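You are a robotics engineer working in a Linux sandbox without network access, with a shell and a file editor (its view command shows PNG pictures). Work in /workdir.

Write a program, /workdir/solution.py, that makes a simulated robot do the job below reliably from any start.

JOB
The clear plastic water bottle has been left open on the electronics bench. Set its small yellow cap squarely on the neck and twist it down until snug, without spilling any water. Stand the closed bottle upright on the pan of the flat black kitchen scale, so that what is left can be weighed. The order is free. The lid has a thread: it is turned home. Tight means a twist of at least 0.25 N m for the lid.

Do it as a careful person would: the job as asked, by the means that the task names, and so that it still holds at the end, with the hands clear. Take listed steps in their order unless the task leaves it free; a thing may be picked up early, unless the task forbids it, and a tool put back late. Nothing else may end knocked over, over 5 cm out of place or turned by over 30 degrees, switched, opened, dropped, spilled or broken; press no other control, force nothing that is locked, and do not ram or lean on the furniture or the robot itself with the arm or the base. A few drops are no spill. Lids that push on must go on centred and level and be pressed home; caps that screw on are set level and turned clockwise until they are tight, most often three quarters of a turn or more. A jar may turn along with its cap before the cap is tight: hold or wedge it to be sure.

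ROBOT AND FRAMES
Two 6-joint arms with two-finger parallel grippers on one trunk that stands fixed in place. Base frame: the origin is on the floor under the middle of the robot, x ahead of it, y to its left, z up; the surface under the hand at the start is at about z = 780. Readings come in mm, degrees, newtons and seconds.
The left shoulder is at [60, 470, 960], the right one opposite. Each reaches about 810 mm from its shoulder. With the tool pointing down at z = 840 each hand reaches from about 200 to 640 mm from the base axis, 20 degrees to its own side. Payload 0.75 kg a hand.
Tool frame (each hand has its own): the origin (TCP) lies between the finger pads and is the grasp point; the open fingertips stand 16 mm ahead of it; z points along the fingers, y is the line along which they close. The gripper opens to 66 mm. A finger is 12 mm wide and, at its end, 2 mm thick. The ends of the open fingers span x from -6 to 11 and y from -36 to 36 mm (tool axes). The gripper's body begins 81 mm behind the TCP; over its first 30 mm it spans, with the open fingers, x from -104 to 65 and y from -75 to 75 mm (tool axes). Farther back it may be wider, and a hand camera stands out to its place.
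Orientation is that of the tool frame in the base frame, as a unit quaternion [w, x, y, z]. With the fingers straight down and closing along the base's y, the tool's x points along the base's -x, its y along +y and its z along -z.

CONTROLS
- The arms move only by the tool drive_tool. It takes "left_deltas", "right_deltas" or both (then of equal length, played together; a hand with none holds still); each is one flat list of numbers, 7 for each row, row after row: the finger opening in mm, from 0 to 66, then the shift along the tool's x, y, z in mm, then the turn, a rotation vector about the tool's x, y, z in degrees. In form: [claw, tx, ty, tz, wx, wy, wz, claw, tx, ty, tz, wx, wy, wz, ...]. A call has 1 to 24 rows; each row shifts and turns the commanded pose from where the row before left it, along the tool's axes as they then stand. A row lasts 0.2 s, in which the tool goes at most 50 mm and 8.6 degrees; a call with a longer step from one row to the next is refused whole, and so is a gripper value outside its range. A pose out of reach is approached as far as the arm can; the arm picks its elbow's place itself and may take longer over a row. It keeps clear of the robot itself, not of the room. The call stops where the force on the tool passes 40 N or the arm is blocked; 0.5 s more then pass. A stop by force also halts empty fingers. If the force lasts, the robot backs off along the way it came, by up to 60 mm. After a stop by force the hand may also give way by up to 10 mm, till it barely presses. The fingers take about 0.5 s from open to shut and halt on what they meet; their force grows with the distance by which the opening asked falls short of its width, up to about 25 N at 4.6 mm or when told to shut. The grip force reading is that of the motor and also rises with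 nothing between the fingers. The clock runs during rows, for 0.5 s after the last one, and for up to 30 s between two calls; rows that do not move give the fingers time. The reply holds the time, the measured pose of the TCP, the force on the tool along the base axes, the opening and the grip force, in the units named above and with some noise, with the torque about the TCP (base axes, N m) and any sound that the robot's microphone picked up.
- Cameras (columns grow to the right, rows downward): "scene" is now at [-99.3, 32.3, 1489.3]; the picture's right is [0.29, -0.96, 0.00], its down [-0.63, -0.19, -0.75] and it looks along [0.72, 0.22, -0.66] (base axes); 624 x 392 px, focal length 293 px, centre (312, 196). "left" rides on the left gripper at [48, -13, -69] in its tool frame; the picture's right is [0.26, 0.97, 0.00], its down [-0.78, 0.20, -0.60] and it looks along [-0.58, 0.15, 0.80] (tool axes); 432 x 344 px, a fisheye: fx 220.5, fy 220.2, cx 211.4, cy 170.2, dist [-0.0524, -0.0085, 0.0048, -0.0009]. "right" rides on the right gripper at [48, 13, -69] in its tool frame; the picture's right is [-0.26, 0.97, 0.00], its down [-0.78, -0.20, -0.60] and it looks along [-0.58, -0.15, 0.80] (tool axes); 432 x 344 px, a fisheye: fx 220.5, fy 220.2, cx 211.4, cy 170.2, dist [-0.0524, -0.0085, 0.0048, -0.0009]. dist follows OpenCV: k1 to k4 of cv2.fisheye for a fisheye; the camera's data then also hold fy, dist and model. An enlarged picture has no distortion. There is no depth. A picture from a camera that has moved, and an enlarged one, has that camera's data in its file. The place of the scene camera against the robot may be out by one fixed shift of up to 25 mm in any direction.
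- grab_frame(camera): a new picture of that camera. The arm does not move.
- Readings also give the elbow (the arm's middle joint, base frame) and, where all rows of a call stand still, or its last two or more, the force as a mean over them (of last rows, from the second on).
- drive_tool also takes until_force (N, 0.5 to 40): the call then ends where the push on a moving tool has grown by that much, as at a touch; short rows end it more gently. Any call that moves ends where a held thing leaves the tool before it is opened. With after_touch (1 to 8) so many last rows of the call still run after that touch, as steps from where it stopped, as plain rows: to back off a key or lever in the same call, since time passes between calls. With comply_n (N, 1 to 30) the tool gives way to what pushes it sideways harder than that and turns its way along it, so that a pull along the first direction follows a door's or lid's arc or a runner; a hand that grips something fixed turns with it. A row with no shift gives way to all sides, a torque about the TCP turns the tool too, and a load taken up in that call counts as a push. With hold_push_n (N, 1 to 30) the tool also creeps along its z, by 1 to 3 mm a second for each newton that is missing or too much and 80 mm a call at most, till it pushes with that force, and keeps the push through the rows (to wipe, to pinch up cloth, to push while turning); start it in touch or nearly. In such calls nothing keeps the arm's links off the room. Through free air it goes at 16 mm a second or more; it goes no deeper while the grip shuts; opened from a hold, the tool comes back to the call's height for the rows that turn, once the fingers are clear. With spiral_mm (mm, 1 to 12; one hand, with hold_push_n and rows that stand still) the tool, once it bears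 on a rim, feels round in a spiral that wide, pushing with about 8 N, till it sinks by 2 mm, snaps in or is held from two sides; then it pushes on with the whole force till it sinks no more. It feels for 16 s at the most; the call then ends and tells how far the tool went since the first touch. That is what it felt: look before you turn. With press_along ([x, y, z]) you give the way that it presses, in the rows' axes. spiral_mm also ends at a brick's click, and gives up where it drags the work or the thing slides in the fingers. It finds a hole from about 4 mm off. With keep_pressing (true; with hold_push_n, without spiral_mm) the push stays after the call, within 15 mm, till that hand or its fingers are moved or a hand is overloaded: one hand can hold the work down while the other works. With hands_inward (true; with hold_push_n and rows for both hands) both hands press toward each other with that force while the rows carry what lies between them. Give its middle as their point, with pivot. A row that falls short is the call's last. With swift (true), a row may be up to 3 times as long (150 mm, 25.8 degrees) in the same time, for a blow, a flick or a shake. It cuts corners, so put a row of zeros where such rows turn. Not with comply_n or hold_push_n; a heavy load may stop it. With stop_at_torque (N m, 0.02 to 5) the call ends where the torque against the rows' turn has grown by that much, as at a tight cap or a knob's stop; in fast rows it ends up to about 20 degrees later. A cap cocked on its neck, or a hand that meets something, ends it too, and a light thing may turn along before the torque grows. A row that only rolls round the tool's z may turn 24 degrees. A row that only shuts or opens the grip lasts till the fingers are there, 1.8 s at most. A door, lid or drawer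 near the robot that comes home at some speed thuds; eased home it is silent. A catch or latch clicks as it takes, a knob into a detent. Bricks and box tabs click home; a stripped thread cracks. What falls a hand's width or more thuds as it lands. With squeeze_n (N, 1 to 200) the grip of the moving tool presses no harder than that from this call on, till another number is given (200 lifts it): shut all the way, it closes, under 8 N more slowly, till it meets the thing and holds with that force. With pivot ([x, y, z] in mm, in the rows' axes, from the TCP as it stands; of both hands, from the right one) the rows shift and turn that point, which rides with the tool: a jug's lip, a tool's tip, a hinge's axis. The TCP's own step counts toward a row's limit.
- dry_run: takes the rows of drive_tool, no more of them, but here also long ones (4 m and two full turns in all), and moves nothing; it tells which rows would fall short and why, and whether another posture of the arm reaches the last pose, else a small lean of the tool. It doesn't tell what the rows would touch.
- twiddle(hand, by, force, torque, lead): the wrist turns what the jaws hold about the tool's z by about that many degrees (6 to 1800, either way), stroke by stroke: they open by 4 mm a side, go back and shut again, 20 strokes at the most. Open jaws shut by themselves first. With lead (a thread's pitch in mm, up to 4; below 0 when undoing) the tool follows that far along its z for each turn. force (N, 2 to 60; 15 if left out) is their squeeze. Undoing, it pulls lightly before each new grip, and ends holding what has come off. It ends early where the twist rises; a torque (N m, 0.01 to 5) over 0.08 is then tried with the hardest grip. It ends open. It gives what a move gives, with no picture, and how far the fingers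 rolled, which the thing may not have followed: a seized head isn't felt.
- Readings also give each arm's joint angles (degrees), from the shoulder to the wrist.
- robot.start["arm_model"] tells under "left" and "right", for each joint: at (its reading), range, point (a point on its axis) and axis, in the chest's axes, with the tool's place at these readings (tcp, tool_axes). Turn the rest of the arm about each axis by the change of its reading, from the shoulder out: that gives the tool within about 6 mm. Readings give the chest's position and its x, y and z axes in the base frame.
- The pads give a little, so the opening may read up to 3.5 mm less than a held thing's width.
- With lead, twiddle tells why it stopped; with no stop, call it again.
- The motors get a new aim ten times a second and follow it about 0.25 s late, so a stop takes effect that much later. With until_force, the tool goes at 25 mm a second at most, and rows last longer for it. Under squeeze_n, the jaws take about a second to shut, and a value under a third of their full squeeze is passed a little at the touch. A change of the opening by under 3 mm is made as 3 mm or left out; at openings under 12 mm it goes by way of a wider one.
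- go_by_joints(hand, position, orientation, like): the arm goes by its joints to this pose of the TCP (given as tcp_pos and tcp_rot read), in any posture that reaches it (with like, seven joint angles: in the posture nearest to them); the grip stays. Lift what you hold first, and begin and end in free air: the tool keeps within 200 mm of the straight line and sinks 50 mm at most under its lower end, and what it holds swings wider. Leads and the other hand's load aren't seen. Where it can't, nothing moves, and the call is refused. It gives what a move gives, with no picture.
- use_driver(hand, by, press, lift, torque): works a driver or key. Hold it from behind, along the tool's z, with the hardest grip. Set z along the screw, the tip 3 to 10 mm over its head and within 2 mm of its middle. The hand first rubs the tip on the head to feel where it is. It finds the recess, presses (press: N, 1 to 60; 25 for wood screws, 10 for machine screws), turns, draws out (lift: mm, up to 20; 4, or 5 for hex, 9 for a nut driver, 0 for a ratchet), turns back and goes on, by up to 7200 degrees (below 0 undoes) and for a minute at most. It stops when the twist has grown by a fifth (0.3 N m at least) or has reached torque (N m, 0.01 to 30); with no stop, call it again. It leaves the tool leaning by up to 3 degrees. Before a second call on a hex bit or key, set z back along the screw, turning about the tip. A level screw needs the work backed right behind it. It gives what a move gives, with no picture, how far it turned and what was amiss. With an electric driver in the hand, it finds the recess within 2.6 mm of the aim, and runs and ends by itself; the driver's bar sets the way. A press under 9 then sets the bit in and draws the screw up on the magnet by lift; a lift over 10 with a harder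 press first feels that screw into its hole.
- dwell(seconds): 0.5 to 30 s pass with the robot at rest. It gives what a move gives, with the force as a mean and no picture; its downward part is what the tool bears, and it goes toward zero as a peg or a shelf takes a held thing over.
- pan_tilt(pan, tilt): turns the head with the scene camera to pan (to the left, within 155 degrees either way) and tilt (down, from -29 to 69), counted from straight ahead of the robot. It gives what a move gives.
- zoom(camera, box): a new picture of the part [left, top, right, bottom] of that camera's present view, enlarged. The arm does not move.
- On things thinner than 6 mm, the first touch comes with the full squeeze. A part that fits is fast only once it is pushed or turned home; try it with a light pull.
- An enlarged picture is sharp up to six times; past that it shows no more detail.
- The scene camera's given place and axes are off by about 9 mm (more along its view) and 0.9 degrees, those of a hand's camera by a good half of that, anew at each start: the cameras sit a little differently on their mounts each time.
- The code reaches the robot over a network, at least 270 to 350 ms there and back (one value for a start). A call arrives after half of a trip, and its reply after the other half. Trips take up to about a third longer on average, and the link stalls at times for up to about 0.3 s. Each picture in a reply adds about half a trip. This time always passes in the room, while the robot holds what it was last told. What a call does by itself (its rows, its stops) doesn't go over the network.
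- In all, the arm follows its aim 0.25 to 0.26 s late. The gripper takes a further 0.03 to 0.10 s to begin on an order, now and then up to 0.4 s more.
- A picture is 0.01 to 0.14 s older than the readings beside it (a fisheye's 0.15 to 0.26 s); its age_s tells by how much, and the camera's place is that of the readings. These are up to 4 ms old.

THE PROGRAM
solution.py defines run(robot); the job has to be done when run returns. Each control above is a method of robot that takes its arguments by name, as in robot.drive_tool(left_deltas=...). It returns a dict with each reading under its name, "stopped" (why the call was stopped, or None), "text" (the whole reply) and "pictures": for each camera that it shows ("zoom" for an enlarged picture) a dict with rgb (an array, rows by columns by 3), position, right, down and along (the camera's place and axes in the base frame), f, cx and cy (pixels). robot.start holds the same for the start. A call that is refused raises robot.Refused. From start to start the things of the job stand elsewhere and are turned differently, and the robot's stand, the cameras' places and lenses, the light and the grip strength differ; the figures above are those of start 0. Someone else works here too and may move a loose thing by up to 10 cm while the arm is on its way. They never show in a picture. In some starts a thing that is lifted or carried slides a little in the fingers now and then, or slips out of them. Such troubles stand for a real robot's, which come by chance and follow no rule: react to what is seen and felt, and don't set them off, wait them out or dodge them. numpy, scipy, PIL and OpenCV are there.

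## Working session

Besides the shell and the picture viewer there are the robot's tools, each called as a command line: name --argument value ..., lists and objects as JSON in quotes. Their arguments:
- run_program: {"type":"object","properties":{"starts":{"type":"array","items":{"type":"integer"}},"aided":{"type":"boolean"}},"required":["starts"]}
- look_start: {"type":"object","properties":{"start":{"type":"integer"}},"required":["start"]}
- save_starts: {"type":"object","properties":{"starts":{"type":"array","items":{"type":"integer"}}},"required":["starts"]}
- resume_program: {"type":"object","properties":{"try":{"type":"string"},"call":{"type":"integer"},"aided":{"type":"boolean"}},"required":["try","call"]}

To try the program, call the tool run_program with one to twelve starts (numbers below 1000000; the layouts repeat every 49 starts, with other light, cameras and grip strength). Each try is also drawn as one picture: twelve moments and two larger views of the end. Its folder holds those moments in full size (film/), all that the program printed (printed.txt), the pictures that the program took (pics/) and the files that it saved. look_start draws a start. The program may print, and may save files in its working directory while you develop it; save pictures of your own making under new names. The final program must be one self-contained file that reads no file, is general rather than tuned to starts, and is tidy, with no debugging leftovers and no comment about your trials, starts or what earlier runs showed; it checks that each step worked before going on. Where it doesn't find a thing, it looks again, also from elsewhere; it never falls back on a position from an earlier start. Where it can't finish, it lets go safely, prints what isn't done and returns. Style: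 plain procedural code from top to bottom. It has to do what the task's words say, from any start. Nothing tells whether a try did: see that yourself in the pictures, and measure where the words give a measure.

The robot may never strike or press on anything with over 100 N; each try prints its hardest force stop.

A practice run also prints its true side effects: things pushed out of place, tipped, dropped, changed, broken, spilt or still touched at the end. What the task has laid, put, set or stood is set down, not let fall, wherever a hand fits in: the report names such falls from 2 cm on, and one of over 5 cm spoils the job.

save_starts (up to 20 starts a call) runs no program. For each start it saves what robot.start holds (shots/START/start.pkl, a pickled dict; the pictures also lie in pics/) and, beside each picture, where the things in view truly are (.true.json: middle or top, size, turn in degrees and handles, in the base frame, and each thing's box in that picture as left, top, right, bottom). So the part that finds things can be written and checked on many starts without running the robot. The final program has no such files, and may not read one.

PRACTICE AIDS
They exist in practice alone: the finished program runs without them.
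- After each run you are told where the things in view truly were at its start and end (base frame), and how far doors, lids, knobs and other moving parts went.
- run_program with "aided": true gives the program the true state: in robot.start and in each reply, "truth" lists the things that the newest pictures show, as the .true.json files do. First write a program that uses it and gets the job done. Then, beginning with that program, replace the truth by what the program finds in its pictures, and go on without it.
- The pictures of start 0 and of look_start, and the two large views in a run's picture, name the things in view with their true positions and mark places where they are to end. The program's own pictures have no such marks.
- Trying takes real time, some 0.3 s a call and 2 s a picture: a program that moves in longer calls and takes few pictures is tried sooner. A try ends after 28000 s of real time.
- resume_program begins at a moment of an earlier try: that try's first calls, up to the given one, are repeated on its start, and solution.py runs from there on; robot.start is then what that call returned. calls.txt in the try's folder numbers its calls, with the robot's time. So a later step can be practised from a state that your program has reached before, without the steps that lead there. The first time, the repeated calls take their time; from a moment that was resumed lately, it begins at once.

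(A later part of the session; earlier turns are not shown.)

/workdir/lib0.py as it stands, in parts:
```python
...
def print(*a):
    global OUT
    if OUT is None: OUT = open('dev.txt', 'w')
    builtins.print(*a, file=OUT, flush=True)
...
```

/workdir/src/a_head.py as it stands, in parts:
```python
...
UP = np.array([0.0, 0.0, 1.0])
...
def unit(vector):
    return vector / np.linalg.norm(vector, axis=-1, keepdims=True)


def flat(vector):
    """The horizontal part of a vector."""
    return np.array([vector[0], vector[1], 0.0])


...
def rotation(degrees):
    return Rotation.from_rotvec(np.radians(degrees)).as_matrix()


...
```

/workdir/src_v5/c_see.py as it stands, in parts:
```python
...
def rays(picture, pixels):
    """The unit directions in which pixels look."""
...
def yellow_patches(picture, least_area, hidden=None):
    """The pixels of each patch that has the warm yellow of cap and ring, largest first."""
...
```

run_program --starts '[40,41,42,43,44,45,46,47,48,500123,777777,314159]' --aided false

```text
start 40: the program ran to its end; ended at 541 s after 425 calls; force stops 0; side effects: none; picture: runs/052_start40/film.png
truly, at the start (base frame, mm): water bottle middle [377.0, -85.0, 886.0], turned 61.0 degrees; kitchen scale pan top [675.0, -140.0, 798.0], turned -90.0 degrees; lid middle [450.0, -100.0, 786.0], turned -90.0 degrees; kitchen scale middle [657.0, -140.0, 789.0], turned -90.0 degrees
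truly, at the end (base frame, mm): water bottle middle [690.0, -138.0, 904.0], turned 40.0 degrees; kitchen scale pan top [675.0, -140.0, 798.0], turned -90.0 degrees; propeller tray middle [577.0, 500.0, 789.0], turned -90.0 degrees; kitchen scale tare button middle [571.0, -195.0, 799.0], slid to -0.0 (shut 0.0, open 2.0); throttle stick middle [641.0, 182.0, 840.0], turned to -0.0 degrees (shut 0.0, open 48.0); lid middle [690.0, -138.0, 1008.0], turned 0.0 degrees; arming switch middle [676.0, 201.0, 832.0], turned to -0.0 degrees (shut 0.0, open 40.0)
truly, parts that move: kitchen scale tare button slides from 0 (shut) to 2 (open) mm: -0 at the start, -0 to -0 on the way, -0 at the end; throttle stick turns from 0 (shut) to 48 (open) degrees: -0 at the start, -0 to -0 on the way, -0 at the end; pitch stick turns from 0 (shut) to 24 (open) degrees: -0 at the start, -0 to -0 on the way, -0 at the end; radio power key slides from 0 (shut) to 2 (open) mm: -0 at the start, -0 to -0 on the way, -0 at the end; arming switch turns from 0 (shut) to 40 (open) degrees: -0 at the start, -0 to -0 on the way, -0 at the end; flux remover spray trigger turns from 0 (shut) to 20 (open) degrees: -0 at the start, -0 to -0 on the way, -0 at the end
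Done: the cap is tight and the bottle stands on the pan.

start 41: the program ran to its end; ended at 532 s after 386 calls; force stops 0; side effects: none; picture: runs/052_start41/film.png
truly, at the start (base frame, mm): water bottle middle [481.0, 24.0, 886.0], turned -97.0 degrees; kitchen scale pan top [675.0, -140.0, 798.0], turned -90.0 degrees; lid middle [450.0, -100.0, 786.0], turned -90.0 degrees
truly, at the end (base frame, mm): water bottle middle [663.0, -142.0, 904.0], turned -134.0 degrees; lid middle [663.0, -142.0, 1008.0], turned -7.0 degrees; propeller tray middle [577.0, 500.0, 789.0], turned -90.0 degrees; kitchen scale tare button middle [571.0, -195.0, 799.0], slid to -0.0 (shut 0.0, open 2.0); throttle stick middle [641.0, 182.0, 840.0], turned to -0.0 degrees (shut 0.0, open 48.0)
truly, parts that move: kitchen scale tare button slides from 0 (shut) to 2 (open) mm: -0 at the start, -0 to -0 on the way, -0 at the end; throttle stick turns from 0 (shut) to 48 (open) degrees: -0 at the start, -0 to -0 on the way, -0 at the end; pitch stick turns from 0 (shut) to 24 (open) degrees: -0 at the start, -0 to -0 on the way, -0 at the end; flux remover spray trigger turns from 0 (shut) to 20 (open) degrees: -0 at the start, -0 to -0 on the way, -0 at the end; radio power key slides from 0 (shut) to 2 (open) mm: -0 at the start, -0 to -0 on the way, -0 at the end
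Done: the cap is tight and the bottle stands on the pan.

start 42: the program ran to its end; ended at 547 s after 416 calls; force stops 0; side effects: none; picture: runs/052_start42/film.png
truly, at the start (base frame, mm): water bottle middle [352.0, -78.0, 886.0], turned 100.0 degrees; kitchen scale pan top [675.0, -140.0, 798.0], turned -90.0 degrees; lid middle [450.0, -100.0, 786.0], turned -90.0 degrees
truly, at the end (base frame, mm): water bottle middle [676.0, -138.0, 904.0], turned 73.0 degrees; kitchen scale pan top [675.0, -140.0, 798.0], turned -90.0 degrees; propeller tray middle [577.0, 500.0, 789.0], turned -90.0 degrees; kitchen scale tare button middle [571.0, -195.0, 799.0], slid to -0.0 (shut 0.0, open 2.0); lid middle [676.0, -138.0, 1008.0], turned -9.0 degrees; throttle stick middle [641.0, 182.0, 840.0], turned to -0.0 degrees (shut 0.0, open 48.0)
truly, parts that move: kitchen scale tare button slides from 0 (shut) to 2 (open) mm: -0 at the start, -0 to -0 on the way, -0 at the end; throttle stick turns from 0 (shut) to 48 (open) degrees: -0 at the start, -0 to -0 on the way, -0 at the end; pitch stick turns from 0 (shut) to 24 (open) degrees: -0 at the start, -0 to -0 on the way, -0 at the end; radio power key slides from 0 (shut) to 2 (open) mm: -0 at the start, -0 to -0 on the way, -0 at the end; flux remover spray trigger turns from 0 (shut) to 20 (open) degrees: -0 at the start, -0 to -0 on the way, -0 at the end
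Done: the cap is tight and the bottle stands on the pan.

start 43: the program ran to its end; ended at 355 s after 284 calls; force stops 29, the hardest at 55 N; side effects: none; picture: runs/052_start43/film.png
truly, at the start (base frame, mm): water bottle middle [439.0, -10.0, 886.0], turned -50.0 degrees; kitchen scale pan top [675.0, -190.0, 798.0], turned -90.0 degrees; lid middle [450.0, -150.0, 786.0], turned -90.0 degrees
truly, at the end (base frame, mm): water bottle middle [444.0, -19.0, 886.0], turned -79.0 degrees; kitchen scale pan top [675.0, -190.0, 798.0], turned -90.0 degrees; propeller tray middle [577.0, 450.0, 789.0], turned -90.0 degrees; lid middle [450.0, -150.0, 786.0], turned -90.0 degrees
truly, parts that move: kitchen scale tare button slides from 0 (shut) to 2 (open) mm: -0 at the start, -0 to -0 on the way, -0 at the end; throttle stick turns from 0 (shut) to 48 (open) degrees: -0 at the start, -0 to -0 on the way, -0 at the end; pitch stick turns from 0 (shut) to 24 (open) degrees: -0 at the start, -0 to -0 on the way, -0 at the end; radio power key slides from 0 (shut) to 2 (open) mm: -0 at the start, -0 to -0 on the way, -0 at the end; arming switch turns from 0 (shut) to 40 (open) degrees: -0 at the start, -0 to -0 on the way, -0 at the end
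Not done: the cap is not tight and the bottle is not on the pan, because the bottle could not be found and gripped.

start 44: the program ran to its end; ended at 545 s after 394 calls; force stops 0; side effects: none; picture: runs/052_start44/film.png
truly, at the start (base frame, mm): water bottle middle [395.0, 10.0, 886.0], turned 31.0 degrees; kitchen scale pan top [675.0, -190.0, 798.0], turned -90.0 degrees; lid middle [450.0, -150.0, 786.0], turned -90.0 degrees
truly, at the end (base frame, mm): water bottle middle [659.0, -186.0, 904.0], turned -19.0 degrees; lid middle [659.0, -186.0, 1008.0], turned -15.0 degrees; kitchen scale tare button middle [571.0, -245.0, 799.0], slid to -0.0 (shut 0.0, open 2.0); propeller tray middle [577.0, 450.0, 789.0], turned -90.0 degrees
truly, parts that move: kitchen scale tare button slides from 0 (shut) to 2 (open) mm: -0 at the start, -0 to -0 on the way, -0 at the end; throttle stick turns from 0 (shut) to 48 (open) degrees: -0 at the start, -0 to -0 on the way, -0 at the end; radio power key slides from 0 (shut) to 2 (open) mm: -0 at the start, -0 to -0 on the way, -0 at the end; pitch stick turns from 0 (shut) to 24 (open) degrees: -0 at the start, -0 to -0 on the way, -0 at the end; arming switch turns from 0 (shut) to 40 (open) degrees: -0 at the start, -0 to -0 on the way, -0 at the end; flux remover spray trigger turns from 0 (shut) to 20 (open) degrees: -0 at the start, -0 to -0 on the way, -0 at the end
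Done: the cap is tight and the bottle stands on the pan.

start 45: the program ran to its end; ended at 601 s after 423 calls; force stops 0; side effects: none; picture: runs/052_start45/film.png
truly, at the start (base frame, mm): water bottle middle [366.0, 6.0, 886.0], turned 144.0 degrees; kitchen scale pan top [675.0, -140.0, 798.0], turned -90.0 degrees; lid middle [450.0, -100.0, 786.0], turned -90.0 degrees
truly, at the end (base frame, mm): water bottle middle [670.0, -135.0, 904.0], turned 116.0 degrees; kitchen scale pan top [675.0, -140.0, 798.0], turned -90.0 degrees; propeller tray middle [577.0, 500.0, 789.0], turned -90.0 degrees; lid middle [670.0, -135.0, 1008.0], turned -24.0 degrees; kitchen scale tare button middle [571.0, -195.0, 799.0], slid to -0.0 (shut 0.0, open 2.0); throttle stick middle [641.0, 182.0, 840.0], turned to -0.0 degrees (shut 0.0, open 48.0)
truly, parts that move: kitchen scale tare button slides from 0 (shut) to 2 (open) mm: -0 at the start, -0 to -0 on the way, -0 at the end; throttle stick turns from 0 (shut) to 48 (open) degrees: -0 at the start, -0 to -0 on the way, -0 at the end; pitch stick turns from 0 (shut) to 24 (open) degrees: -0 at the start, -0 to -0 on the way, -0 at the end; radio power key slides from 0 (shut) to 2 (open) mm: -0 at the start, -0 to -0 on the way, -0 at the end; arming switch turns from 0 (shut) to 40 (open) degrees: -0 at the start, -0 to -0 on the way, -0 at the end; flux remover spray trigger turns from 0 (shut) to 20 (open) degrees: -0 at the start, -0 to -0 on the way, -0 at the end
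Done: the cap is tight and the bottle stands on the pan.

start 46: the program ran to its end; ended at 760 s after 562 calls; force stops 0; side effects: none; picture: runs/052_start46/film.png
truly, at the start (base frame, mm): water bottle middle [491.0, 54.0, 886.0], turned 94.0 degrees; kitchen scale pan top [675.0, -140.0, 798.0], turned -90.0 degrees; lid middle [450.0, -100.0, 786.0], turned -90.0 degrees
truly, at the end (base frame, mm): water bottle middle [674.0, -146.0, 904.0], turned 45.0 degrees; kitchen scale pan top [675.0, -140.0, 798.0], turned -90.0 degrees; lid middle [674.0, -146.0, 1008.0], turned -2.0 degrees; kitchen scale tare button middle [571.0, -195.0, 799.0], slid to -0.0 (shut 0.0, open 2.0); propeller tray middle [577.0, 500.0, 789.0], turned -90.0 degrees; throttle stick middle [641.0, 182.0, 840.0], turned to -0.0 degrees (shut 0.0, open 48.0)
truly, parts that move: kitchen scale tare button slides from 0 (shut) to 2 (open) mm: -0 at the start, -0 to -0 on the way, -0 at the end; throttle stick turns from 0 (shut) to 48 (open) degrees: -0 at the start, -0 to -0 on the way, -0 at the end; pitch stick turns from 0 (shut) to 24 (open) degrees: -0 at the start, -0 to -0 on the way, -0 at the end; radio power key slides from 0 (shut) to 2 (open) mm: -0 at the start, -0 to -0 on the way, -0 at the end; arming switch turns from 0 (shut) to 40 (open) degrees: -0 at the start, -0 to -0 on the way, -0 at the end; flux remover spray trigger turns from 0 (shut) to 20 (open) degrees: -0 at the start, -0 to -0 on the way, -0 at the end
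Done: the cap is tight and the bottle stands on the pan.

start 47: the program ran to its end; ended at 590 s after 427 calls; force stops 0; side effects: none; picture: runs/052_start47/film.png
truly, at the start (base frame, mm): water bottle middle [384.0, 70.0, 886.0], turned 90.0 degrees; kitchen scale pan top [675.0, -90.0, 798.0], turned -90.0 degrees; lid middle [450.0, -50.0, 786.0], turned -90.0 degrees
truly, at the end (base frame, mm): water bottle middle [670.0, -78.0, 904.0], turned 50.0 degrees; kitchen scale pan top [675.0, -90.0, 798.0], turned -90.0 degrees; throttle stick middle [641.0, 232.0, 840.0], turned to -0.0 degrees (shut 0.0, open 48.0); propeller tray middle [577.0, 550.0, 789.0], turned -90.0 degrees; arming switch middle [676.0, 251.0, 832.0], turned to -0.0 degrees (shut 0.0, open 40.0); kitchen scale tare button middle [571.0, -145.0, 799.0], slid to -0.0 (shut 0.0, open 2.0); radio power key middle [649.0, 190.0, 820.0], slid to -0.0 (shut 0.0, open 2.0); radio transmitter middle [649.0, 190.0, 800.0], turned -90.0 degrees; pitch stick middle [649.0, 148.0, 842.0], turned to -0.0 degrees (shut 0.0, open 24.0)
truly, parts that move: throttle stick turns from 0 (shut) to 48 (open) degrees: -0 at the start, -0 to -0 on the way, -0 at the end; arming switch turns from 0 (shut) to 40 (open) degrees: -0 at the start, -0 to -0 on the way, -0 at the end; kitchen scale tare button slides from 0 (shut) to 2 (open) mm: -0 at the start, -0 to -0 on the way, -0 at the end; radio power key slides from 0 (shut) to 2 (open) mm: -0 at the start, -0 to -0 on the way, -0 at the end; pitch stick turns from 0 (shut) to 24 (open) degrees: -0 at the start, -0 to -0 on the way, -0 at the end; flux remover spray trigger turns from 0 (shut) to 20 (open) degrees: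 -0 at the start, -0 to -0 on the way, -0 at the end
Done: the cap is tight and the bottle stands on the pan.

start 48: the program ran to its end; ended at 517 s after 378 calls; force stops 0; side effects: none; picture: runs/052_start48/film.png
truly, at the start (base frame, mm): water bottle middle [463.0, -10.0, 886.0], turned -101.0 degrees; kitchen scale pan top [725.0, -190.0, 798.0], turned -90.0 degrees; lid middle [500.0, -150.0, 786.0], turned -90.0 degrees
truly, at the end (base frame, mm): water bottle middle [733.0, -210.0, 904.0], turned -136.0 degrees; kitchen scale pan top [725.0, -190.0, 798.0], turned -90.0 degrees; propeller tray middle [627.0, 450.0, 789.0], turned -90.0 degrees; kitchen scale tare button middle [621.0, -245.0, 799.0], slid to -0.0 (shut 0.0, open 2.0); lid middle [733.0, -210.0, 1008.0], turned -1.0 degrees
truly, parts that move: kitchen scale tare button slides from 0 (shut) to 2 (open) mm: -0 at the start, -0 to -0 on the way, -0 at the end; pitch stick turns from 0 (shut) to 24 (open) degrees: -0 at the start, -0 to -0 on the way, -0 at the end; flux remover spray trigger turns from 0 (shut) to 20 (open) degrees: -0 at the start, -0 to -0 on the way, -0 at the end; radio power key slides from 0 (shut) to 2 (open) mm: -0 at the start, -0 to -0 on the way, -0 at the end; throttle stick turns from 0 (shut) to 48 (open) degrees: -0 at the start, -0 to -0 on the way, -0 at the end
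Done: the cap is tight and the bottle stands on the pan.

start 500123: the program ran to its end; ended at 805 s after 554 calls; force stops 0; side effects: none; picture: runs/052_start500123/film.png
truly, at the start (base frame, mm): water bottle middle [389.0, 14.0, 886.0], turned 171.0 degrees; kitchen scale pan top [675.0, -90.0, 798.0], turned -90.0 degrees; lid middle [450.0, -50.0, 786.0], turned -90.0 degrees
truly, at the end (base frame, mm): water bottle middle [667.0, -109.0, 904.0], turned 140.0 degrees; kitchen scale pan top [675.0, -90.0, 798.0], turned -90.0 degrees; throttle stick middle [641.0, 232.0, 840.0], turned to -0.0 degrees (shut 0.0, open 48.0); propeller tray middle [577.0, 550.0, 789.0], turned -90.0 degrees; lid middle [667.0, -109.0, 1008.0], turned -22.0 degrees; kitchen scale tare button middle [571.0, -145.0, 799.0], slid to -0.0 (shut 0.0, open 2.0); arming switch middle [676.0, 251.0, 832.0], turned to -0.0 degrees (shut 0.0, open 40.0); mug middle [640.0, -510.0, 787.0], turned -90.0 degrees; radio power key middle [649.0, 190.0, 820.0], slid to -0.0 (shut 0.0, open 2.0); radio transmitter middle [649.0, 190.0, 800.0], turned -90.0 degrees
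truly, parts that move: throttle stick turns from 0 (shut) to 48 (open) degrees: -0 at the start, -0 to -0 on the way, -0 at the end; arming switch turns from 0 (shut) to 40 (open) degrees: -0 at the start, -0 to -0 on the way, -0 at the end; kitchen scale tare button slides from 0 (shut) to 2 (open) mm: -0 at the start, -0 to -0 on the way, -0 at the end; radio power key slides from 0 (shut) to 2 (open) mm: -0 at the start, -0 to -0 on the way, -0 at the end; pitch stick turns from 0 (shut) to 24 (open) degrees: -0 at the start, -0 to -0 on the way, -0 at the end; flux remover spray trigger turns from 0 (shut) to 20 (open) degrees: -0 at the start, -0 to -0 on the way, -0 at the end
Done: the cap is tight and the bottle stands on the pan.

start 777777: the program ran to its end; ended at 583 s after 401 calls; force stops 0; side effects: none; picture: runs/052_start777777/film.png
truly, at the start (base frame, mm): water bottle middle [462.0, 43.0, 886.0], turned 107.0 degrees; kitchen scale pan top [675.0, -140.0, 798.0], turned -90.0 degrees; lid middle [450.0, -100.0, 786.0], turned -90.0 degrees
truly, at the end (base frame, mm): water bottle middle [684.0, -146.0, 904.0], turned 74.0 degrees; kitchen scale pan top [675.0, -140.0, 798.0], turned -90.0 degrees; kitchen scale tare button middle [571.0, -195.0, 799.0], slid to -0.0 (shut 0.0, open 2.0); lid middle [684.0, -146.0, 1008.0], turned 3.0 degrees; propeller tray middle [577.0, 500.0, 789.0], turned -90.0 degrees; throttle stick middle [641.0, 182.0, 840.0], turned to -0.0 degrees (shut 0.0, open 48.0)
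truly, parts that move: kitchen scale tare button slides from 0 (shut) to 2 (open) mm: -0 at the start, -0 to -0 on the way, -0 at the end; throttle stick turns from 0 (shut) to 48 (open) degrees: -0 at the start, -0 to -0 on the way, -0 at the end; arming switch turns from 0 (shut) to 40 (open) degrees: -0 at the start, -0 to -0 on the way, -0 at the end; pitch stick turns from 0 (shut) to 24 (open) degrees: -0 at the start, -0 to -0 on the way, -0 at the end; radio power key slides from 0 (shut) to 2 (open) mm: -0 at the start, -0 to -0 on the way, -0 at the end; flux remover spray trigger turns from 0 (shut) to 20 (open) degrees: -0 at the start, -0 to -0 on the way, -0 at the end
Done: the cap is tight and the bottle stands on the pan.

start 314159: the program ran to its end; ended at 543 s after 426 calls; force stops 0; side effects: none; picture: runs/052_start314159/film.png
truly, at the start (base frame, mm): water bottle middle [378.0, -62.0, 886.0], turned -61.0 degrees; kitchen scale pan top [675.0, -140.0, 798.0], turned -90.0 degrees; lid middle [450.0, -100.0, 786.0], turned -90.0 degrees
truly, at the end (base frame, mm): water bottle middle [683.0, -135.0, 904.0], turned -93.0 degrees; kitchen scale pan top [675.0, -140.0, 798.0], turned -90.0 degrees; kitchen scale tare button middle [571.0, -195.0, 799.0], slid to -0.0 (shut 0.0, open 2.0); propeller tray middle [577.0, 500.0, 789.0], turned -90.0 degrees; lid middle [683.0, -135.0, 1008.0], turned -12.0 degrees; throttle stick middle [641.0, 182.0, 840.0], turned to -0.0 degrees (shut 0.0, open 48.0); arming switch middle [676.0, 201.0, 832.0], turned to -0.0 degrees (shut 0.0, open 40.0)
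truly, parts that move: throttle stick turns from 0 (shut) to 48 (open) degrees: -0 at the start, -0 to -0 on the way, -0 at the end; kitchen scale tare button slides from 0 (shut) to 2 (open) mm: -0 at the start, -0 to -0 on the way, -0 at the end; pitch stick turns from 0 (shut) to 24 (open) degrees: -0 at the start, -0 to -0 on the way, -0 at the end; radio power key slides from 0 (shut) to 2 (open) mm: -0 at the start, -0 to -0 on the way, -0 at the end; arming switch turns from 0 (shut) to 40 (open) degrees: -0 at the start, -0 to -0 on the way, -0 at the end; flux remover spray trigger turns from 0 (shut) to 20 (open) degrees: -0 at the start, -0 to -0 on the way, -0 at the end
Done: the cap is tight and the bottle stands on the pan.
```

View /workdir/runs/052_start43/film.png

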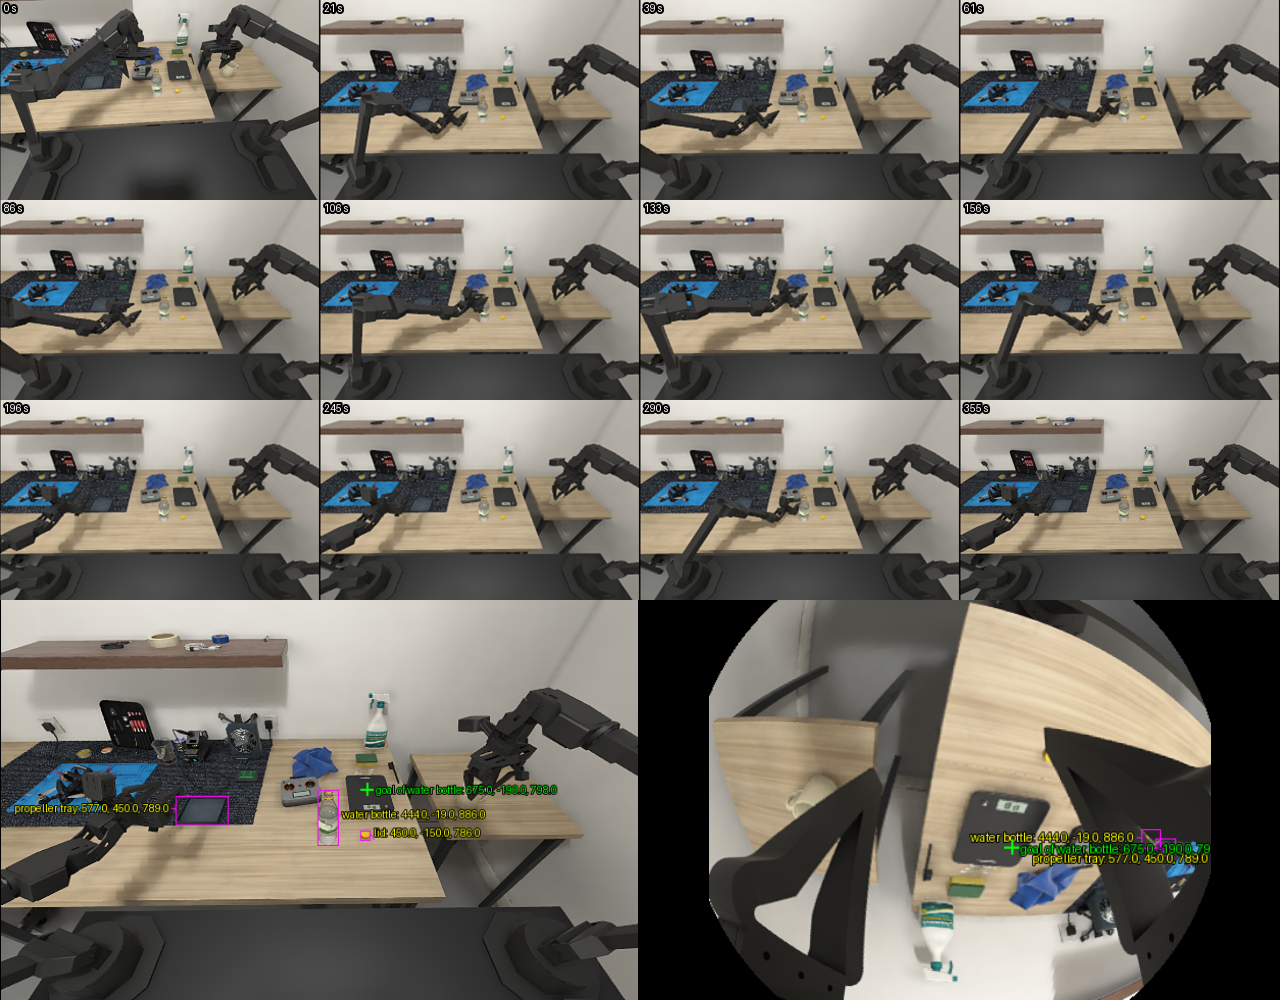

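```bash
cd /workdir && ls runs/052_start43 && cut -c1-220 runs/052_start43/calls.txt | head -130
```

```text
calls.txt
film
film.png
pics
printed.txt
solution.py
1 1.7 s drive_tool
2 4.4 s drive_tool
3 7.8 s go_by_joints
4 9.3 s pan_tilt
5 9.7 s grab_frame
6 10.2 s zoom
7 10.7 s zoom
8 11.3 s zoom
9 11.9 s zoom
10 15.2 s drive_tool
11 15.5 s zoom
12 16.2 s zoom
13 16.8 s zoom
14 18.6 s drive_tool
15 19.0 s zoom
16 21.0 s drive_tool
17 21.4 s zoom
18 21.9 s zoom
19 23.6 s drive_tool
20 23.9 s zoom
21 24.5 s zoom
22 26.3 s drive_tool
23 29.6 s drive_tool
24 32.2 s drive_tool
25 33.4 s go_by_joints
26 33.8 s zoom
27 34.3 s zoom
28 34.9 s zoom
29 35.5 s zoom
30 38.7 s drive_tool
31 39.1 s zoom
32 39.6 s zoom
33 41.5 s drive_tool
34 41.9 s zoom
35 43.9 s drive_tool
36 44.3 s zoom
37 44.8 s zoom
38 46.5 s drive_tool
39 46.9 s zoom
40 47.4 s zoom
41 49.7 s drive_tool
42 50.0 s zoom
43 51.7 s drive_tool
44 52.9 s drive_tool
45 53.2 s zoom
46 55.2 s drive_tool
47 56.5 s drive_tool
48 56.9 s zoom
49 58.8 s drive_tool
50 60.1 s drive_tool
51 61.4 s drive_tool
52 62.6 s drive_tool
53 64.0 s drive_tool
54 64.4 s zoom
55 66.1 s drive_tool
56 67.4 s drive_tool
57 67.7 s zoom
58 69.5 s drive_tool
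59 71.0 s drive_tool
60 71.4 s zoom
61 73.2 s drive_tool
62 76.3 s drive_tool
63 79.5 s drive_tool
64 80.8 s go_by_joints
65 81.1 s zoom
66 81.7 s zoom
67 82.2 s zoom
68 82.8 s zoom
69 86.3 s drive_tool
70 86.7 s zoom
71 88.8 s drive_tool
72 89.1 s zoom
73 90.8 s drive_tool
74 92.0 s drive_tool
75 92.4 s zoom
76 94.1 s drive_tool
77 95.3 s drive_tool
78 95.7 s zoom
79 98.0 s drive_tool
80 99.2 s drive_tool
81 100.5 s drive_tool
82 105.9 s drive_tool
83 107.6 s drive_tool
84 109.2 s drive_tool
85 110.5 s drive_tool
86 110.9 s zoom
87 111.5 s zoom
88 112.1 s zoom
89 113.8 s drive_tool
90 114.2 s zoom
91 115.8 s drive_tool
92 116.2 s zoom
93 117.8 s drive_tool
94 118.2 s zoom
95 119.6 s drive_tool
96 120.0 s zoom
97 121.4 s drive_tool
98 121.8 s zoom
99 124.8 s drive_tool
100 127.0 s drive_tool
101 128.9 s drive_tool
102 130.6 s drive_tool
103 132.7 s drive_tool
104 133.0 s zoom
105 134.8 s drive_tool
106 137.9 s drive_tool
107 140.6 s drive_tool
108 141.7 s go_by_joints
109 142.1 s zoom
110 142.6 s zoom
111 143.2 s zoom
112 143.8 s zoom
113 147.2 s drive_tool
114 147.6 s zoom
115 148.1 s zoom
116 150.0 s drive_tool
117 150.3 s zoom
118 152.6 s drive_tool
119 153.8 s drive_tool
120 154.2 s zoom
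121 154.7 s zoom
122 156.3 s drive_tool
123 156.7 s zoom
124 158.6 s drive_tool
125 160.0 s drive_tool
126 160.3 s zoom
127 162.2 s drive_tool
128 163.5 s drive_tool
129 163.8 s zoom
130 164.4 s zoom
```

```bash
cd /workdir && ls runs/052_start43/pics | head -80; cat mont.py; cat ld.py
```

```text
000_left.json
000_left.png
000_right.json
000_right.png
000_scene.json
000_scene.png
006_scene.json
006_scene.png
007_zoom.json
007_zoom.png
008_zoom.json
008_zoom.png
009_zoom.json
009_zoom.png
010_zoom.json
010_zoom.png
013_zoom.json
013_zoom.png
014_zoom.json
014_zoom.png
015_zoom.json
015_zoom.png
017_zoom.json
017_zoom.png
020_zoom.json
020_zoom.png
021_zoom.json
021_zoom.png
023_zoom.json
023_zoom.png
024_zoom.json
024_zoom.png
031_zoom.json
031_zoom.png
032_zoom.json
032_zoom.png
033_zoom.json
033_zoom.png
034_zoom.json
034_zoom.png
037_zoom.json
037_zoom.png
038_zoom.json
038_zoom.png
040_zoom.json
040_zoom.png
043_zoom.json
043_zoom.png
044_zoom.json
044_zoom.png
046_zoom.json
046_zoom.png
047_zoom.json
047_zoom.png
050_zoom.json
050_zoom.png
053_zoom.json
053_zoom.png
057_zoom.json
057_zoom.png
064_zoom.json
064_zoom.png
068_zoom.json
068_zoom.png
071_zoom.json
071_zoom.png
078_zoom.json
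078_zoom.png
079_zoom.json
079_zoom.png
080_zoom.json
080_zoom.png
081_zoom.json
081_zoom.png
084_zoom.json
084_zoom.png
086_zoom.json
086_zoom.png
090_zoom.json
090_zoom.png
import sys,cv2,numpy as np,os
# usage: mont.py out cols scale files...
out,cols,sc=sys.argv[1],int(sys.argv[2]),float(sys.argv[3])
fs=sys.argv[4:]
ims=[cv2.imread(f) for f in fs]
ims=[cv2.resize(i,None,fx=sc,fy=sc,interpolation=cv2.INTER_CUBIC if sc>1 else cv2.INTER_AREA) for i in ims]
H=max(i.shape[0] for i in ims);W=max(i.shape[1] for i in ims)
rows=(len(ims)+cols-1)//cols
M=np.zeros((rows*H,cols*W,3),np.uint8)
for k,(i,f) in enumerate(zip(ims,fs)):
    r,c=divmod(k,cols)
    M[r*H:r*H+i.shape[0],c*W:c*W+i.shape[1]]=i
    parts=f.split('/')
    lab=(parts[1] if len(parts)>2 else '')+' '+os.path.basename(f)[:-4]
    cv2.putText(M,lab,(c*W+3,r*H+14),0,0.45,(0,0,255),1,cv2.LINE_AA)
cv2.imwrite(out,M)
import pickle,cv2,numpy as np,sys
from types import SimpleNamespace
src=''.join(open('/workdir/src/'+f).read() for f in ('a_head.py','b_move.py','c_see.py'))
exec(src)
def dbg(*a): pass
np.set_printoptions(precision=2,suppress=True,linewidth=200)
def pics(run,tag=None):
    out=[]
    for l in pickle.load(open(f'/workdir/runs/{run}/log.pkl','rb')):
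        if tag is not None and not l['tag'].startswith(tag): continue
        p=dict(l['pic']); p['position']=np.array(p['position'],float)
        if l['cam'] in l['mount']:
            P,A=read_pose(SimpleNamespace(now=l['now']),l['cam']); Q=l.get('lean',{}).get(l['cam'],np.eye(3))
            p['position']=P+Q@(p['position']-P-A@l['mount'][l['cam']])
            for n in ('right','down','along'): p[n]=Q@np.array(p[n])
        p['log']=l; out.append(p)
    return out
def save(rows,name='m',scale=1):
    M=np.vstack([np.hstack(r) for r in rows])[...,::-1]
    cv2.imwrite(f'/workdir/view/{name}.png',cv2.resize(M,None,fx=scale,fy=scale,interpolation=cv2.INTER_AREA))
```

```bash
cd /workdir && python3 mont.py view/m.png 6 0.5 $(ls runs/052_start43/pics/0{13,14,15,17,20,21,23,24,37,38,40,43,44,46,47,50,53,57,64,68,71,84,86,90}_zoom.png)
```

```text
(no output)
```

View /workdir/view/m.png

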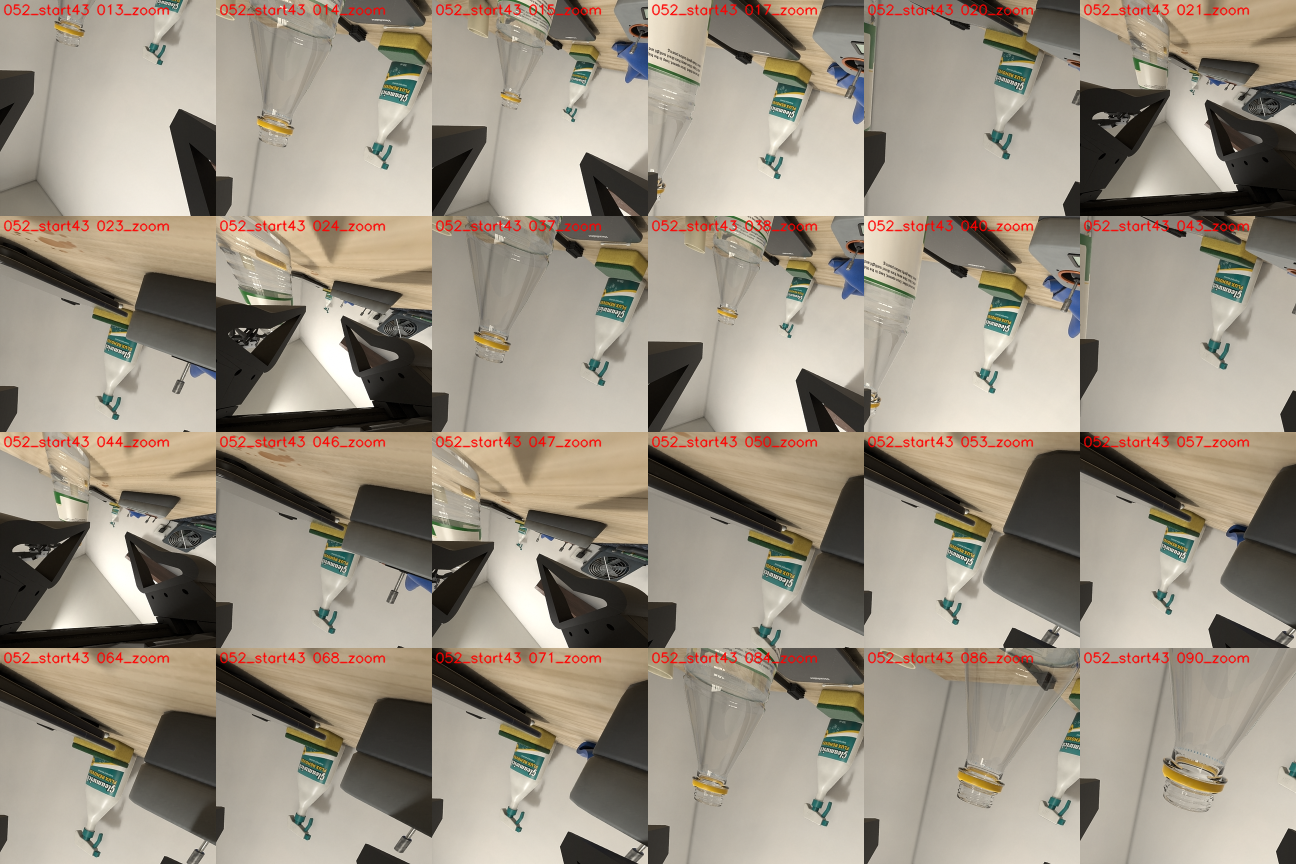

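```bash
cd /workdir && cat runs/052_start43/pics/014_zoom.json; echo; cat > t16.py <<'E'
import json,sys,glob
exec(open('ld.py').read())
def load(f):
    p=json.load(open(f[:-4]+'.json')); p={k:(np.array(v,float) if isinstance(v,list) else v) for k,v in p.items()}
    p['rgb']=cv2.imread(f)[...,::-1].copy(); return p
def bands(picture):
    for patch in yellow_patches(picture, 25):
        directions = rays(picture, patch)
        ahead = unit(flat(directions.mean(0)))
        bearings = np.arctan2(directions @ np.cross(UP, ahead), directions @ ahead)
        middle = (bearings.max() + bearings.min()) / 2
        distance = 15.7 / np.sin((np.ptp(bearings) + 1 / picture["f"]) / 2)
        aside = distance * np.sin(bearings - middle)
        to_wall = distance * np.cos(bearings - middle) - np.sqrt((15.7 ** 2 - aside ** 2).clip(0))
        rises = to_wall * directions[:, 2] / np.hypot(directions[:, 0], directions[:, 1])
        rise=np.median(rises)
        centre = picture["position"] + distance * rotation(np.degrees(middle) * UP) @ ahead + rise * UP
        ij=patch.astype(int); c=picture['rgb'][ij[:,1],ij[:,0]].mean(0)
        yield len(patch),centre,distance,np.percentile(rises,[5,25,75,95])-rise,c,len(patch)*(distance/picture['f'])**2
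if __name__=='__main__':
  for f in sys.argv[1:]:
    p=load(f); print(f,p['position'])
    for b in bands(p): print('    n %d centre %s dist %.0f rises %s rgb %s g/r %.2f area %.0f'%(*b[:5],b[4][1]/b[4][0],b[5]))
E
python3 t16.py $(ls runs/052_start43/pics/0{14,15,17,20,21,23,24,37,38,40,84,86,90}_zoom.png)
```

```text
{"position": [274.0, 180.7, 957.6], "right": [0.7538, 0.6062, -0.2533], "down": [-0.2162, 0.5929, 0.7757], "along": [0.6205, -0.53, 0.578], "f": 480.7, "cx": 203.4, "cy": 527.6, "age_s": 0.178}
runs/052_start43/pics/014_zoom.png [274.  180.7 957.6]
    n 3193 centre [437.47  53.54 925.36] dist 207 rises [-3.16 -1.63  1.7   3.22] rgb [145.33 123.38  56.22] g/r 0.85 area 593
    n 731 centre [406.21 -31.03 995.46] dist 250 rises [-1.97 -1.    1.01  1.89] rgb [198.76 154.92  46.53] g/r 0.78 area 197
    n 164 centre [635.14 -78.89 914.73] dist 445 rises [-2.86 -1.43  2.23  4.59] rgb [170.93 146.32  56.45] g/r 0.86 area 140
    n 159 centre [ 794.02 -221.6   922.37] dist 657 rises [-2.61 -1.19  1.19  2.39] rgb [152.82 133.13  54.5 ] g/r 0.87 area 297
    n 113 centre [1028.11 -352.53  904.97] dist 924 rises [-3.13 -1.63  1.78  3.49] rgb [145.3  130.28  55.27] g/r 0.90 area 417
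    n 46 centre [ 2551.04 -1656.27   729.58] dist 2926 rises [-16.57  -8.68  11.14  23.56] rgb [154.98 130.46  57.7 ] g/r 0.84 area 1704
    n 29 centre [ 816.03 -707.33 1094.48] dist 1040 rises [-1.59 -0.67  0.69  1.2 ] rgb [175.45 140.48  71.07] g/r 0.80 area 136
runs/052_start43/pics/015_zoom.png [274.1 180.6 957.7]
    n 1010 centre [438.03  52.94 925.49] dist 208 rises [-3.24 -1.67  1.68  3.23] rgb [141.91 121.4   56.05] g/r 0.86 area 591
    n 224 centre [406.47 -31.73 995.51] dist 250 rises [-1.91 -0.95  0.95  1.85] rgb [195.61 153.4   52.4 ] g/r 0.78 area 190
    n 58 centre [600.45 -63.11 935.49] dist 407 rises [-1.42 -0.58  0.75  1.38] rgb [136.62 126.19  57.81] g/r 0.92 area 130
    n 26 centre [ 947.71 -290.59  874.95] dist 822 rises [-2.47 -1.3   1.12  3.14] rgb [152.65 137.62  66.73] g/r 0.90 area 238
runs/052_start43/pics/017_zoom.png [305.6 175.9 899.9]
    n 2585 centre [459.05  50.   883.04] dist 198 rises [-3.07 -1.64  1.67  3.12] rgb [151.06 128.45  58.88] g/r 0.85 area 492
    n 126 centre [ 819.33 -240.2   906.15] dist 661 rises [-2.16 -1.22  1.22  2.18] rgb [158.6  138.9   58.87] g/r 0.88 area 266
    n 123 centre [667.21 -95.2  884.14] dist 452 rises [-2.39 -1.19  1.55  4.32] rgb [182.25 156.74  63.4 ] g/r 0.86 area 121
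    n 87 centre [1029.99 -359.66  907.16] dist 901 rises [-3.32 -1.66  1.51  3.25] rgb [153.01 137.3   60.4 ] g/r 0.90 area 341
    n 68 centre [ 858.59 -850.64 1415.41] dist 1166 rises [-8.   -4.21  4.54  9.94] rgb [163.49 124.54  45.72] g/r 0.76 area 447
    n 25 centre [ 3022.25 -2120.57   843.79] dist 3557 rises [-18.67  -8.12   9.69  21.68] rgb [161.36 134.92  61.8 ] g/r 0.84 area 1529
runs/052_start43/pics/020_zoom.png [357.8 143.5 843.3]
    n 2309 centre [496.22  27.71 842.25] dist 180 rises [-2.32 -1.1   1.12  2.05] rgb [134.72 115.34  52.39] g/r 0.86 area 280
    n 179 centre [668.72 -92.44 855.51] dist 390 rises [-2.18 -1.09  1.76  4.35] rgb [158.35 133.41  50.65] g/r 0.84 area 101
    n 174 centre [ 826.29 -241.77  890.74] dist 607 rises [-2.42 -1.23  1.24  2.22] rgb [136.82 117.27  48.68] g/r 0.86 area 238
    n 116 centre [1043.19 -367.66  910.88] dist 855 rises [-3.55 -1.86  1.7   3.45] rgb [133.43 117.09  49.5 ] g/r 0.88 area 315
    n 44 centre [ 2724.29 -1895.52  1001.83] dist 3124 rises [-22.01 -10.42  11.97  25.13] rgb [141.75 118.2   53.55] g/r 0.83 area 1597
runs/052_start43/pics/021_zoom.png [357.9 143.4 843.4]
    n 64 centre [525.45   2.54 842.65] dist 219 rises [-2.51 -1.27  1.28  2.17] rgb [133.55 118.89  60.92] g/r 0.89 area 302
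runs/052_start43/pics/023_zoom.png [392.1 118.6 816.1]
    n 1171 centre [563.48 -31.96 824.72] dist 228 rises [-6.31 -1.27  1.32  2.37] rgb [145.89 126.5   59.08] g/r 0.87 area 295
    n 138 centre [ 839.71 -248.44  883.85] dist 579 rises [-2.29 -1.24  1.2   2.41] rgb [147.21 127.7   55.07] g/r 0.87 area 224
    n 77 centre [1095.28 -403.19  920.74] dist 876 rises [-3.76 -1.97  1.56  3.4 ] rgb [143.09 125.47  53.48] g/r 0.88 area 285
    n 40 centre [1127.32 -463.95  887.84] dist 938 rises [-3.61 -1.87  2.31  4.38] rgb [171.7  149.53  70.38] g/r 0.87 area 170
    n 31 centre [ 2777.17 -1937.27  1090.52] dist 3149 rises [-20.12 -10.48  10.57  26.25] rgb [151.52 126.55  58.55] g/r 0.84 area 1486
runs/052_start43/pics/024_zoom.png [392.2 118.5 816.1]
    n 32 centre [ 487.47 -262.8   798.06] dist 393 rises [-2.22 -0.81  0.89  1.87] rgb [181.78 146.31  77.5 ] g/r 0.80 area 487
runs/052_start43/pics/037_zoom.png [273.9 180.8 957.5]
    n 3179 centre [436.63  54.12 925.57] dist 206 rises [-3.15 -1.64  1.66  3.2 ] rgb [131.53 111.5   50.12] g/r 0.85 area 585
    n 725 centre [406.1  -31.31 995.68] dist 250 rises [-1.96 -0.98  1.01  1.91] rgb [180.49 140.22  41.31] g/r 0.78 area 196
    n 165 centre [638.7  -81.65 914.47] dist 449 rises [-2.93 -1.44  2.18  4.7 ] rgb [155.79 133.04  50.72] g/r 0.85 area 144
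    n 165 centre [ 798.5  -225.54  922.31] dist 664 rises [-2.81 -1.25  1.26  2.58] rgb [136.72 119.41  48.83] g/r 0.87 area 314
    n 112 centre [1022.57 -349.59  905.75] dist 918 rises [-3.03 -1.63  1.65  3.52] rgb [133.   119.13  50.42] g/r 0.90 area 408
    n 42 centre [ 2771.66 -1838.52   710.24] dist 3212 rises [-18.86  -8.23  11.12  25.19] rgb [145.1 120.9  52.6] g/r 0.83 area 1875
    n 25 centre [ 1294.91 -1355.2   1207.43] dist 1844 rises [-4.04 -2.16  2.01  4.68] rgb [172.48 139.44  68.  ] g/r 0.81 area 368
runs/052_start43/pics/038_zoom.png [274.1 180.6 957.8]
    n 1006 centre [437.97  52.87 925.55] dist 208 rises [-3.18 -1.65  1.68  3.2 ] rgb [141.93 121.31  56.11] g/r 0.85 area 589
    n 225 centre [406.47 -31.74 995.54] dist 250 rises [-1.94 -0.98  0.98  1.85] rgb [194.94 153.    52.81] g/r 0.78 area 191
    n 57 centre [590.29 -55.72 936.34] dist 395 rises [-1.46 -0.57  0.61  1.33] rgb [139.02 128.25  58.67] g/r 0.92 area 120
    n 29 centre [ 923.21 -273.72  878.2 ] dist 792 rises [-2.93 -1.4   1.18  3.  ] rgb [151.62 137.41  66.34] g/r 0.91 area 247
runs/052_start43/pics/040_zoom.png [305.7 174.9 900.8]
    n 2632 centre [459.03  49.12 883.71] dist 198 rises [-3.09 -1.65  1.69  3.13] rgb [152.44 129.59  59.43] g/r 0.85 area 506
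    n 130 centre [ 807.77 -231.43  906.47] dist 646 rises [-2.36 -1.18  1.18  2.1 ] rgb [159.13 139.79  59.18] g/r 0.88 area 265
    n 122 centre [659.99 -90.77 885.06] dist 443 rises [-2.59 -1.32  1.69  4.04] rgb [187.59 160.32  64.81] g/r 0.85 area 117
    n 99 centre [ 704.64 -572.44 1273.25] dist 847 rises [-6.68 -2.92  3.55  8.23] rgb [167.37 126.86  44.34] g/r 0.76 area 347
    n 86 centre [1030.59 -361.29  907.1 ] dist 902 rises [-2.91 -1.65  1.66  3.33] rgb [152.26 136.76  59.01] g/r 0.90 area 342
runs/052_start43/pics/084_zoom.png [281.4 173.1 952.4]
    n 2838 centre [450.44  41.16 919.61] dist 214 rises [-3.52 -1.76  1.73  3.32] rgb [139.04 118.29  53.6 ] g/r 0.85 area 549
    n 682 centre [412.88 -43.23 995.52] dist 253 rises [-1.99 -0.99  1.01  1.91] rgb [188.9  146.7   43.97] g/r 0.78 area 184
    n 162 centre [642.52 -84.83 911.05] dist 444 rises [-2.87 -1.47  2.15  4.48] rgb [163.12 139.18  53.62] g/r 0.85 area 134
    n 162 centre [ 794.7  -222.65  920.08] dist 648 rises [-2.77 -1.23  1.24  2.51] rgb [143.78 125.31  51.36] g/r 0.87 area 286
    n 117 centre [1030.59 -353.79  903.76] dist 916 rises [-3.24 -1.76  1.74  3.48] rgb [140.94 125.57  53.65] g/r 0.89 area 413
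    n 46 centre [ 2560.25 -1660.35   734.33] dist 2925 rises [-16.97  -8.91  11.34  24.02] rgb [146.54 123.3   54.13] g/r 0.84 area 1656
    n 29 centre [ 877.15 -826.43 1126.61] dist 1164 rises [-1.99 -1.12  0.72  1.94] rgb [170.03 136.1   68.59] g/r 0.80 area 165
runs/052_start43/pics/086_zoom.png [301.1  93.4 968. ]
    n 1252 centre [417.66 -39.08 990.54] dist 176 rises [-1.94 -1.03  1.01  1.87] rgb [177.52 136.67  37.7 ] g/r 0.77 area 190
    n 376 centre [1192.88 -570.14  754.05] dist 1112 rises [-19.32  -9.07   7.52  12.93] rgb [146.28 125.62  57.95] g/r 0.86 area 2270
    n 170 centre [ 859.35 -277.14  916.97] dist 670 rises [-2.85 -1.32  1.29  2.81] rgb [139.91 121.66  48.96] g/r 0.87 area 373
    n 89 centre [ 634.51 -298.87 1019.97] dist 515 rises [-1.33 -0.71  0.57  1.17] rgb [164.55 130.82  63.01] g/r 0.80 area 115
    n 71 centre [ 2280.28 -1276.78   721.95] dist 2407 rises [-16.33  -8.2   12.01  23.95] rgb [149.83 124.56  51.08] g/r 0.83 area 2010
    n 48 centre [ 948.08 -590.11 1065.62] dist 941 rises [-2.56 -1.21  1.05  1.99] rgb [181.04 146.58  70.02] g/r 0.81 area 208
runs/052_start43/pics/090_zoom.png [330.5  66.8 951.2]
    n 2069 centre [416.84 -36.43 987.56] dist 135 rises [-1.88 -0.98  0.97  1.85] rgb [169.25 129.02  34.32] g/r 0.76 area 140
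    n 175 centre [ 609.21 -277.88 1051.28] dist 443 rises [-2.16 -1.07  0.93  2.16] rgb [171.91 137.13  66.98] g/r 0.80 area 129
    n 119 centre [ 788.41 -428.63 1107.27] dist 675 rises [-3.97 -1.87  1.6   3.69] rgb [183.24 147.56  69.56] g/r 0.81 area 203
```

```bash
cd /workdir && cat > t17.py <<'E'
import re,glob,sys,numpy as np
def nums(s): return [float(x) for x in re.findall(r'-?\d+\.?\d*',s)]
rows=[]
for d in sorted(glob.glob('runs/0[2-5]*_start*')):
    try: L=open(d+'/dev.txt').read().split('\n')
    except: continue
    for i,l in enumerate(L):
        m=re.search(r'station (\d+) (left|right) p',l)
        if not m: continue
        for x in L[i+1:i+30]:
            if 'station' in x: break
            if ' seen [' in x and 'room' not in x:
                v=nums(x.split(' seen ')[1])
                rows.append((m[2]=='right',int(m[1]),*v[:6],d)); break
import collections
for h in (0,1):
    for lo,hi in ((111,300),(110,110),(70,70),(35,35)):
        a=np.array([r[2:8] for r in rows if r[0]==h and lo<=r[1]<=hi])
        if not len(a): continue
        print('LR'[h],lo,len(a),'z',np.percentile(a[:,2],[0,1,5,50,95,99,100]).round(0),'dz',np.percentile(a[:,5],[0,1,50,99,100]).round(0),'dxy',np.percentile(np.hypot(a[:,3],a[:,4]),[50,95,99,100]).round(0))
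print([ (r[-1],r[1],r[4],r[7]) for r in rows if r[4]<950 or abs(r[7])>35])
E
python3 t17.py; ls runs/*/log.pkl | wc -l; du -sh runs; df -h . | tail -1
```

```text
L 111 132 z [ 963.  967.  973.  984.  994. 1005. 1007.] dz [-14. -10.   7.  28.  30.] dxy [ 21.  64. 117. 121.]
L 110 147 z [ 969.  970.  976.  983.  992.  996. 1000.] dz [-15.  -8.  -0.   5.   8.] dxy [ 4.  8. 27. 52.]
L 70 379 z [ 967.  971.  976.  983.  991.  999. 1011.] dz [-10.  -5.  -0.   3.  24.] dxy [ 7. 20. 25. 60.]
L 35 377 z [ 973.  974.  978.  984.  990.  997. 1001.] dz [-10.  -2.   1.   5.   6.] dxy [ 2.  4.  4. 40.]
R 111 121 z [ 779.  779.  781.  992. 1019. 1023. 1027.] dz [-14. -13.   2.  33.  36.] dxy [25. 66. 68. 72.]
R 110 113 z [ 977.  978.  979.  991. 1016. 1026. 1026.] dz [-5. -5. -1.  2.  4.] dxy [ 2.  6. 14. 16.]
R 70 113 z [ 979.  979.  980.  991. 1013. 1020. 1021.] dz [-6. -5. -0.  1.  2.] dxy [2. 4. 5. 6.]
R 35 113 z [ 980.  980.  981.  991. 1012. 1020. 1020.] dz [-5. -4. -1.  1.  1.] dxy [2. 3. 4. 4.]
[('runs/020_start0', 160, 780.88, 0.88), ('runs/020_start0', 75, 780.23, -0.65), ('runs/020_start0', 42, 780.33, 0.09), ('runs/020_start1', 160, 778.78, -1.22), ('runs/020_start1', 75, 780.06, 1.28), ('runs/020_start1', 42, 779.84, -0.22), ('runs/020_start2', 160, 781.44, 1.44), ('runs/020_start2', 75, 779.36, -2.08), ('runs/020_start2', 42, 780.0, 0.64), ('runs/020_start3', 160, 787.86, 7.86), ('runs/020_start3', 75, 779.81, -8.04), ('runs/020_start3', 42, 779.97, 0.16), ('runs/021_start0', 160, 780.61, 0.61), ('runs/021_start0', 75, 779.91, -0.69), ('runs/021_start0', 42, 780.26, 0.34), ('runs/021_start1', 160, 778.75, -1.25), ('runs/021_start1', 75, 779.34, 0.59), ('runs/021_start1', 42, 779.18, -0.16), ('runs/021_start2', 160, 781.25, 1.25), ('runs/021_start2', 75, 779.38, -1.87),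 ('runs/021_start2', 42, 779.93, 0.55), ('runs/021_start3', 160, 785.95, 5.95), ('runs/021_start3', 75, 779.73, -6.22), ('runs/021_start3', 42, 780.17, 0.43), ('runs/021_start5', 160, 782.57, 2.57), ('runs/021_start5', 75, 780.92, -1.65), ('runs/021_start5', 42, 780.52, -0.4), ('runs/021_start7', 160, 779.69, -0.31), ('runs/021_start7', 75, 777.89, -1.8), ('runs/021_start7', 42, 778.71, 0.82), ('runs/051_start27', 190, 1026.62, 36.12)]
168
14G	runs
/dev/vda        252G   16G   66G  19% /
```

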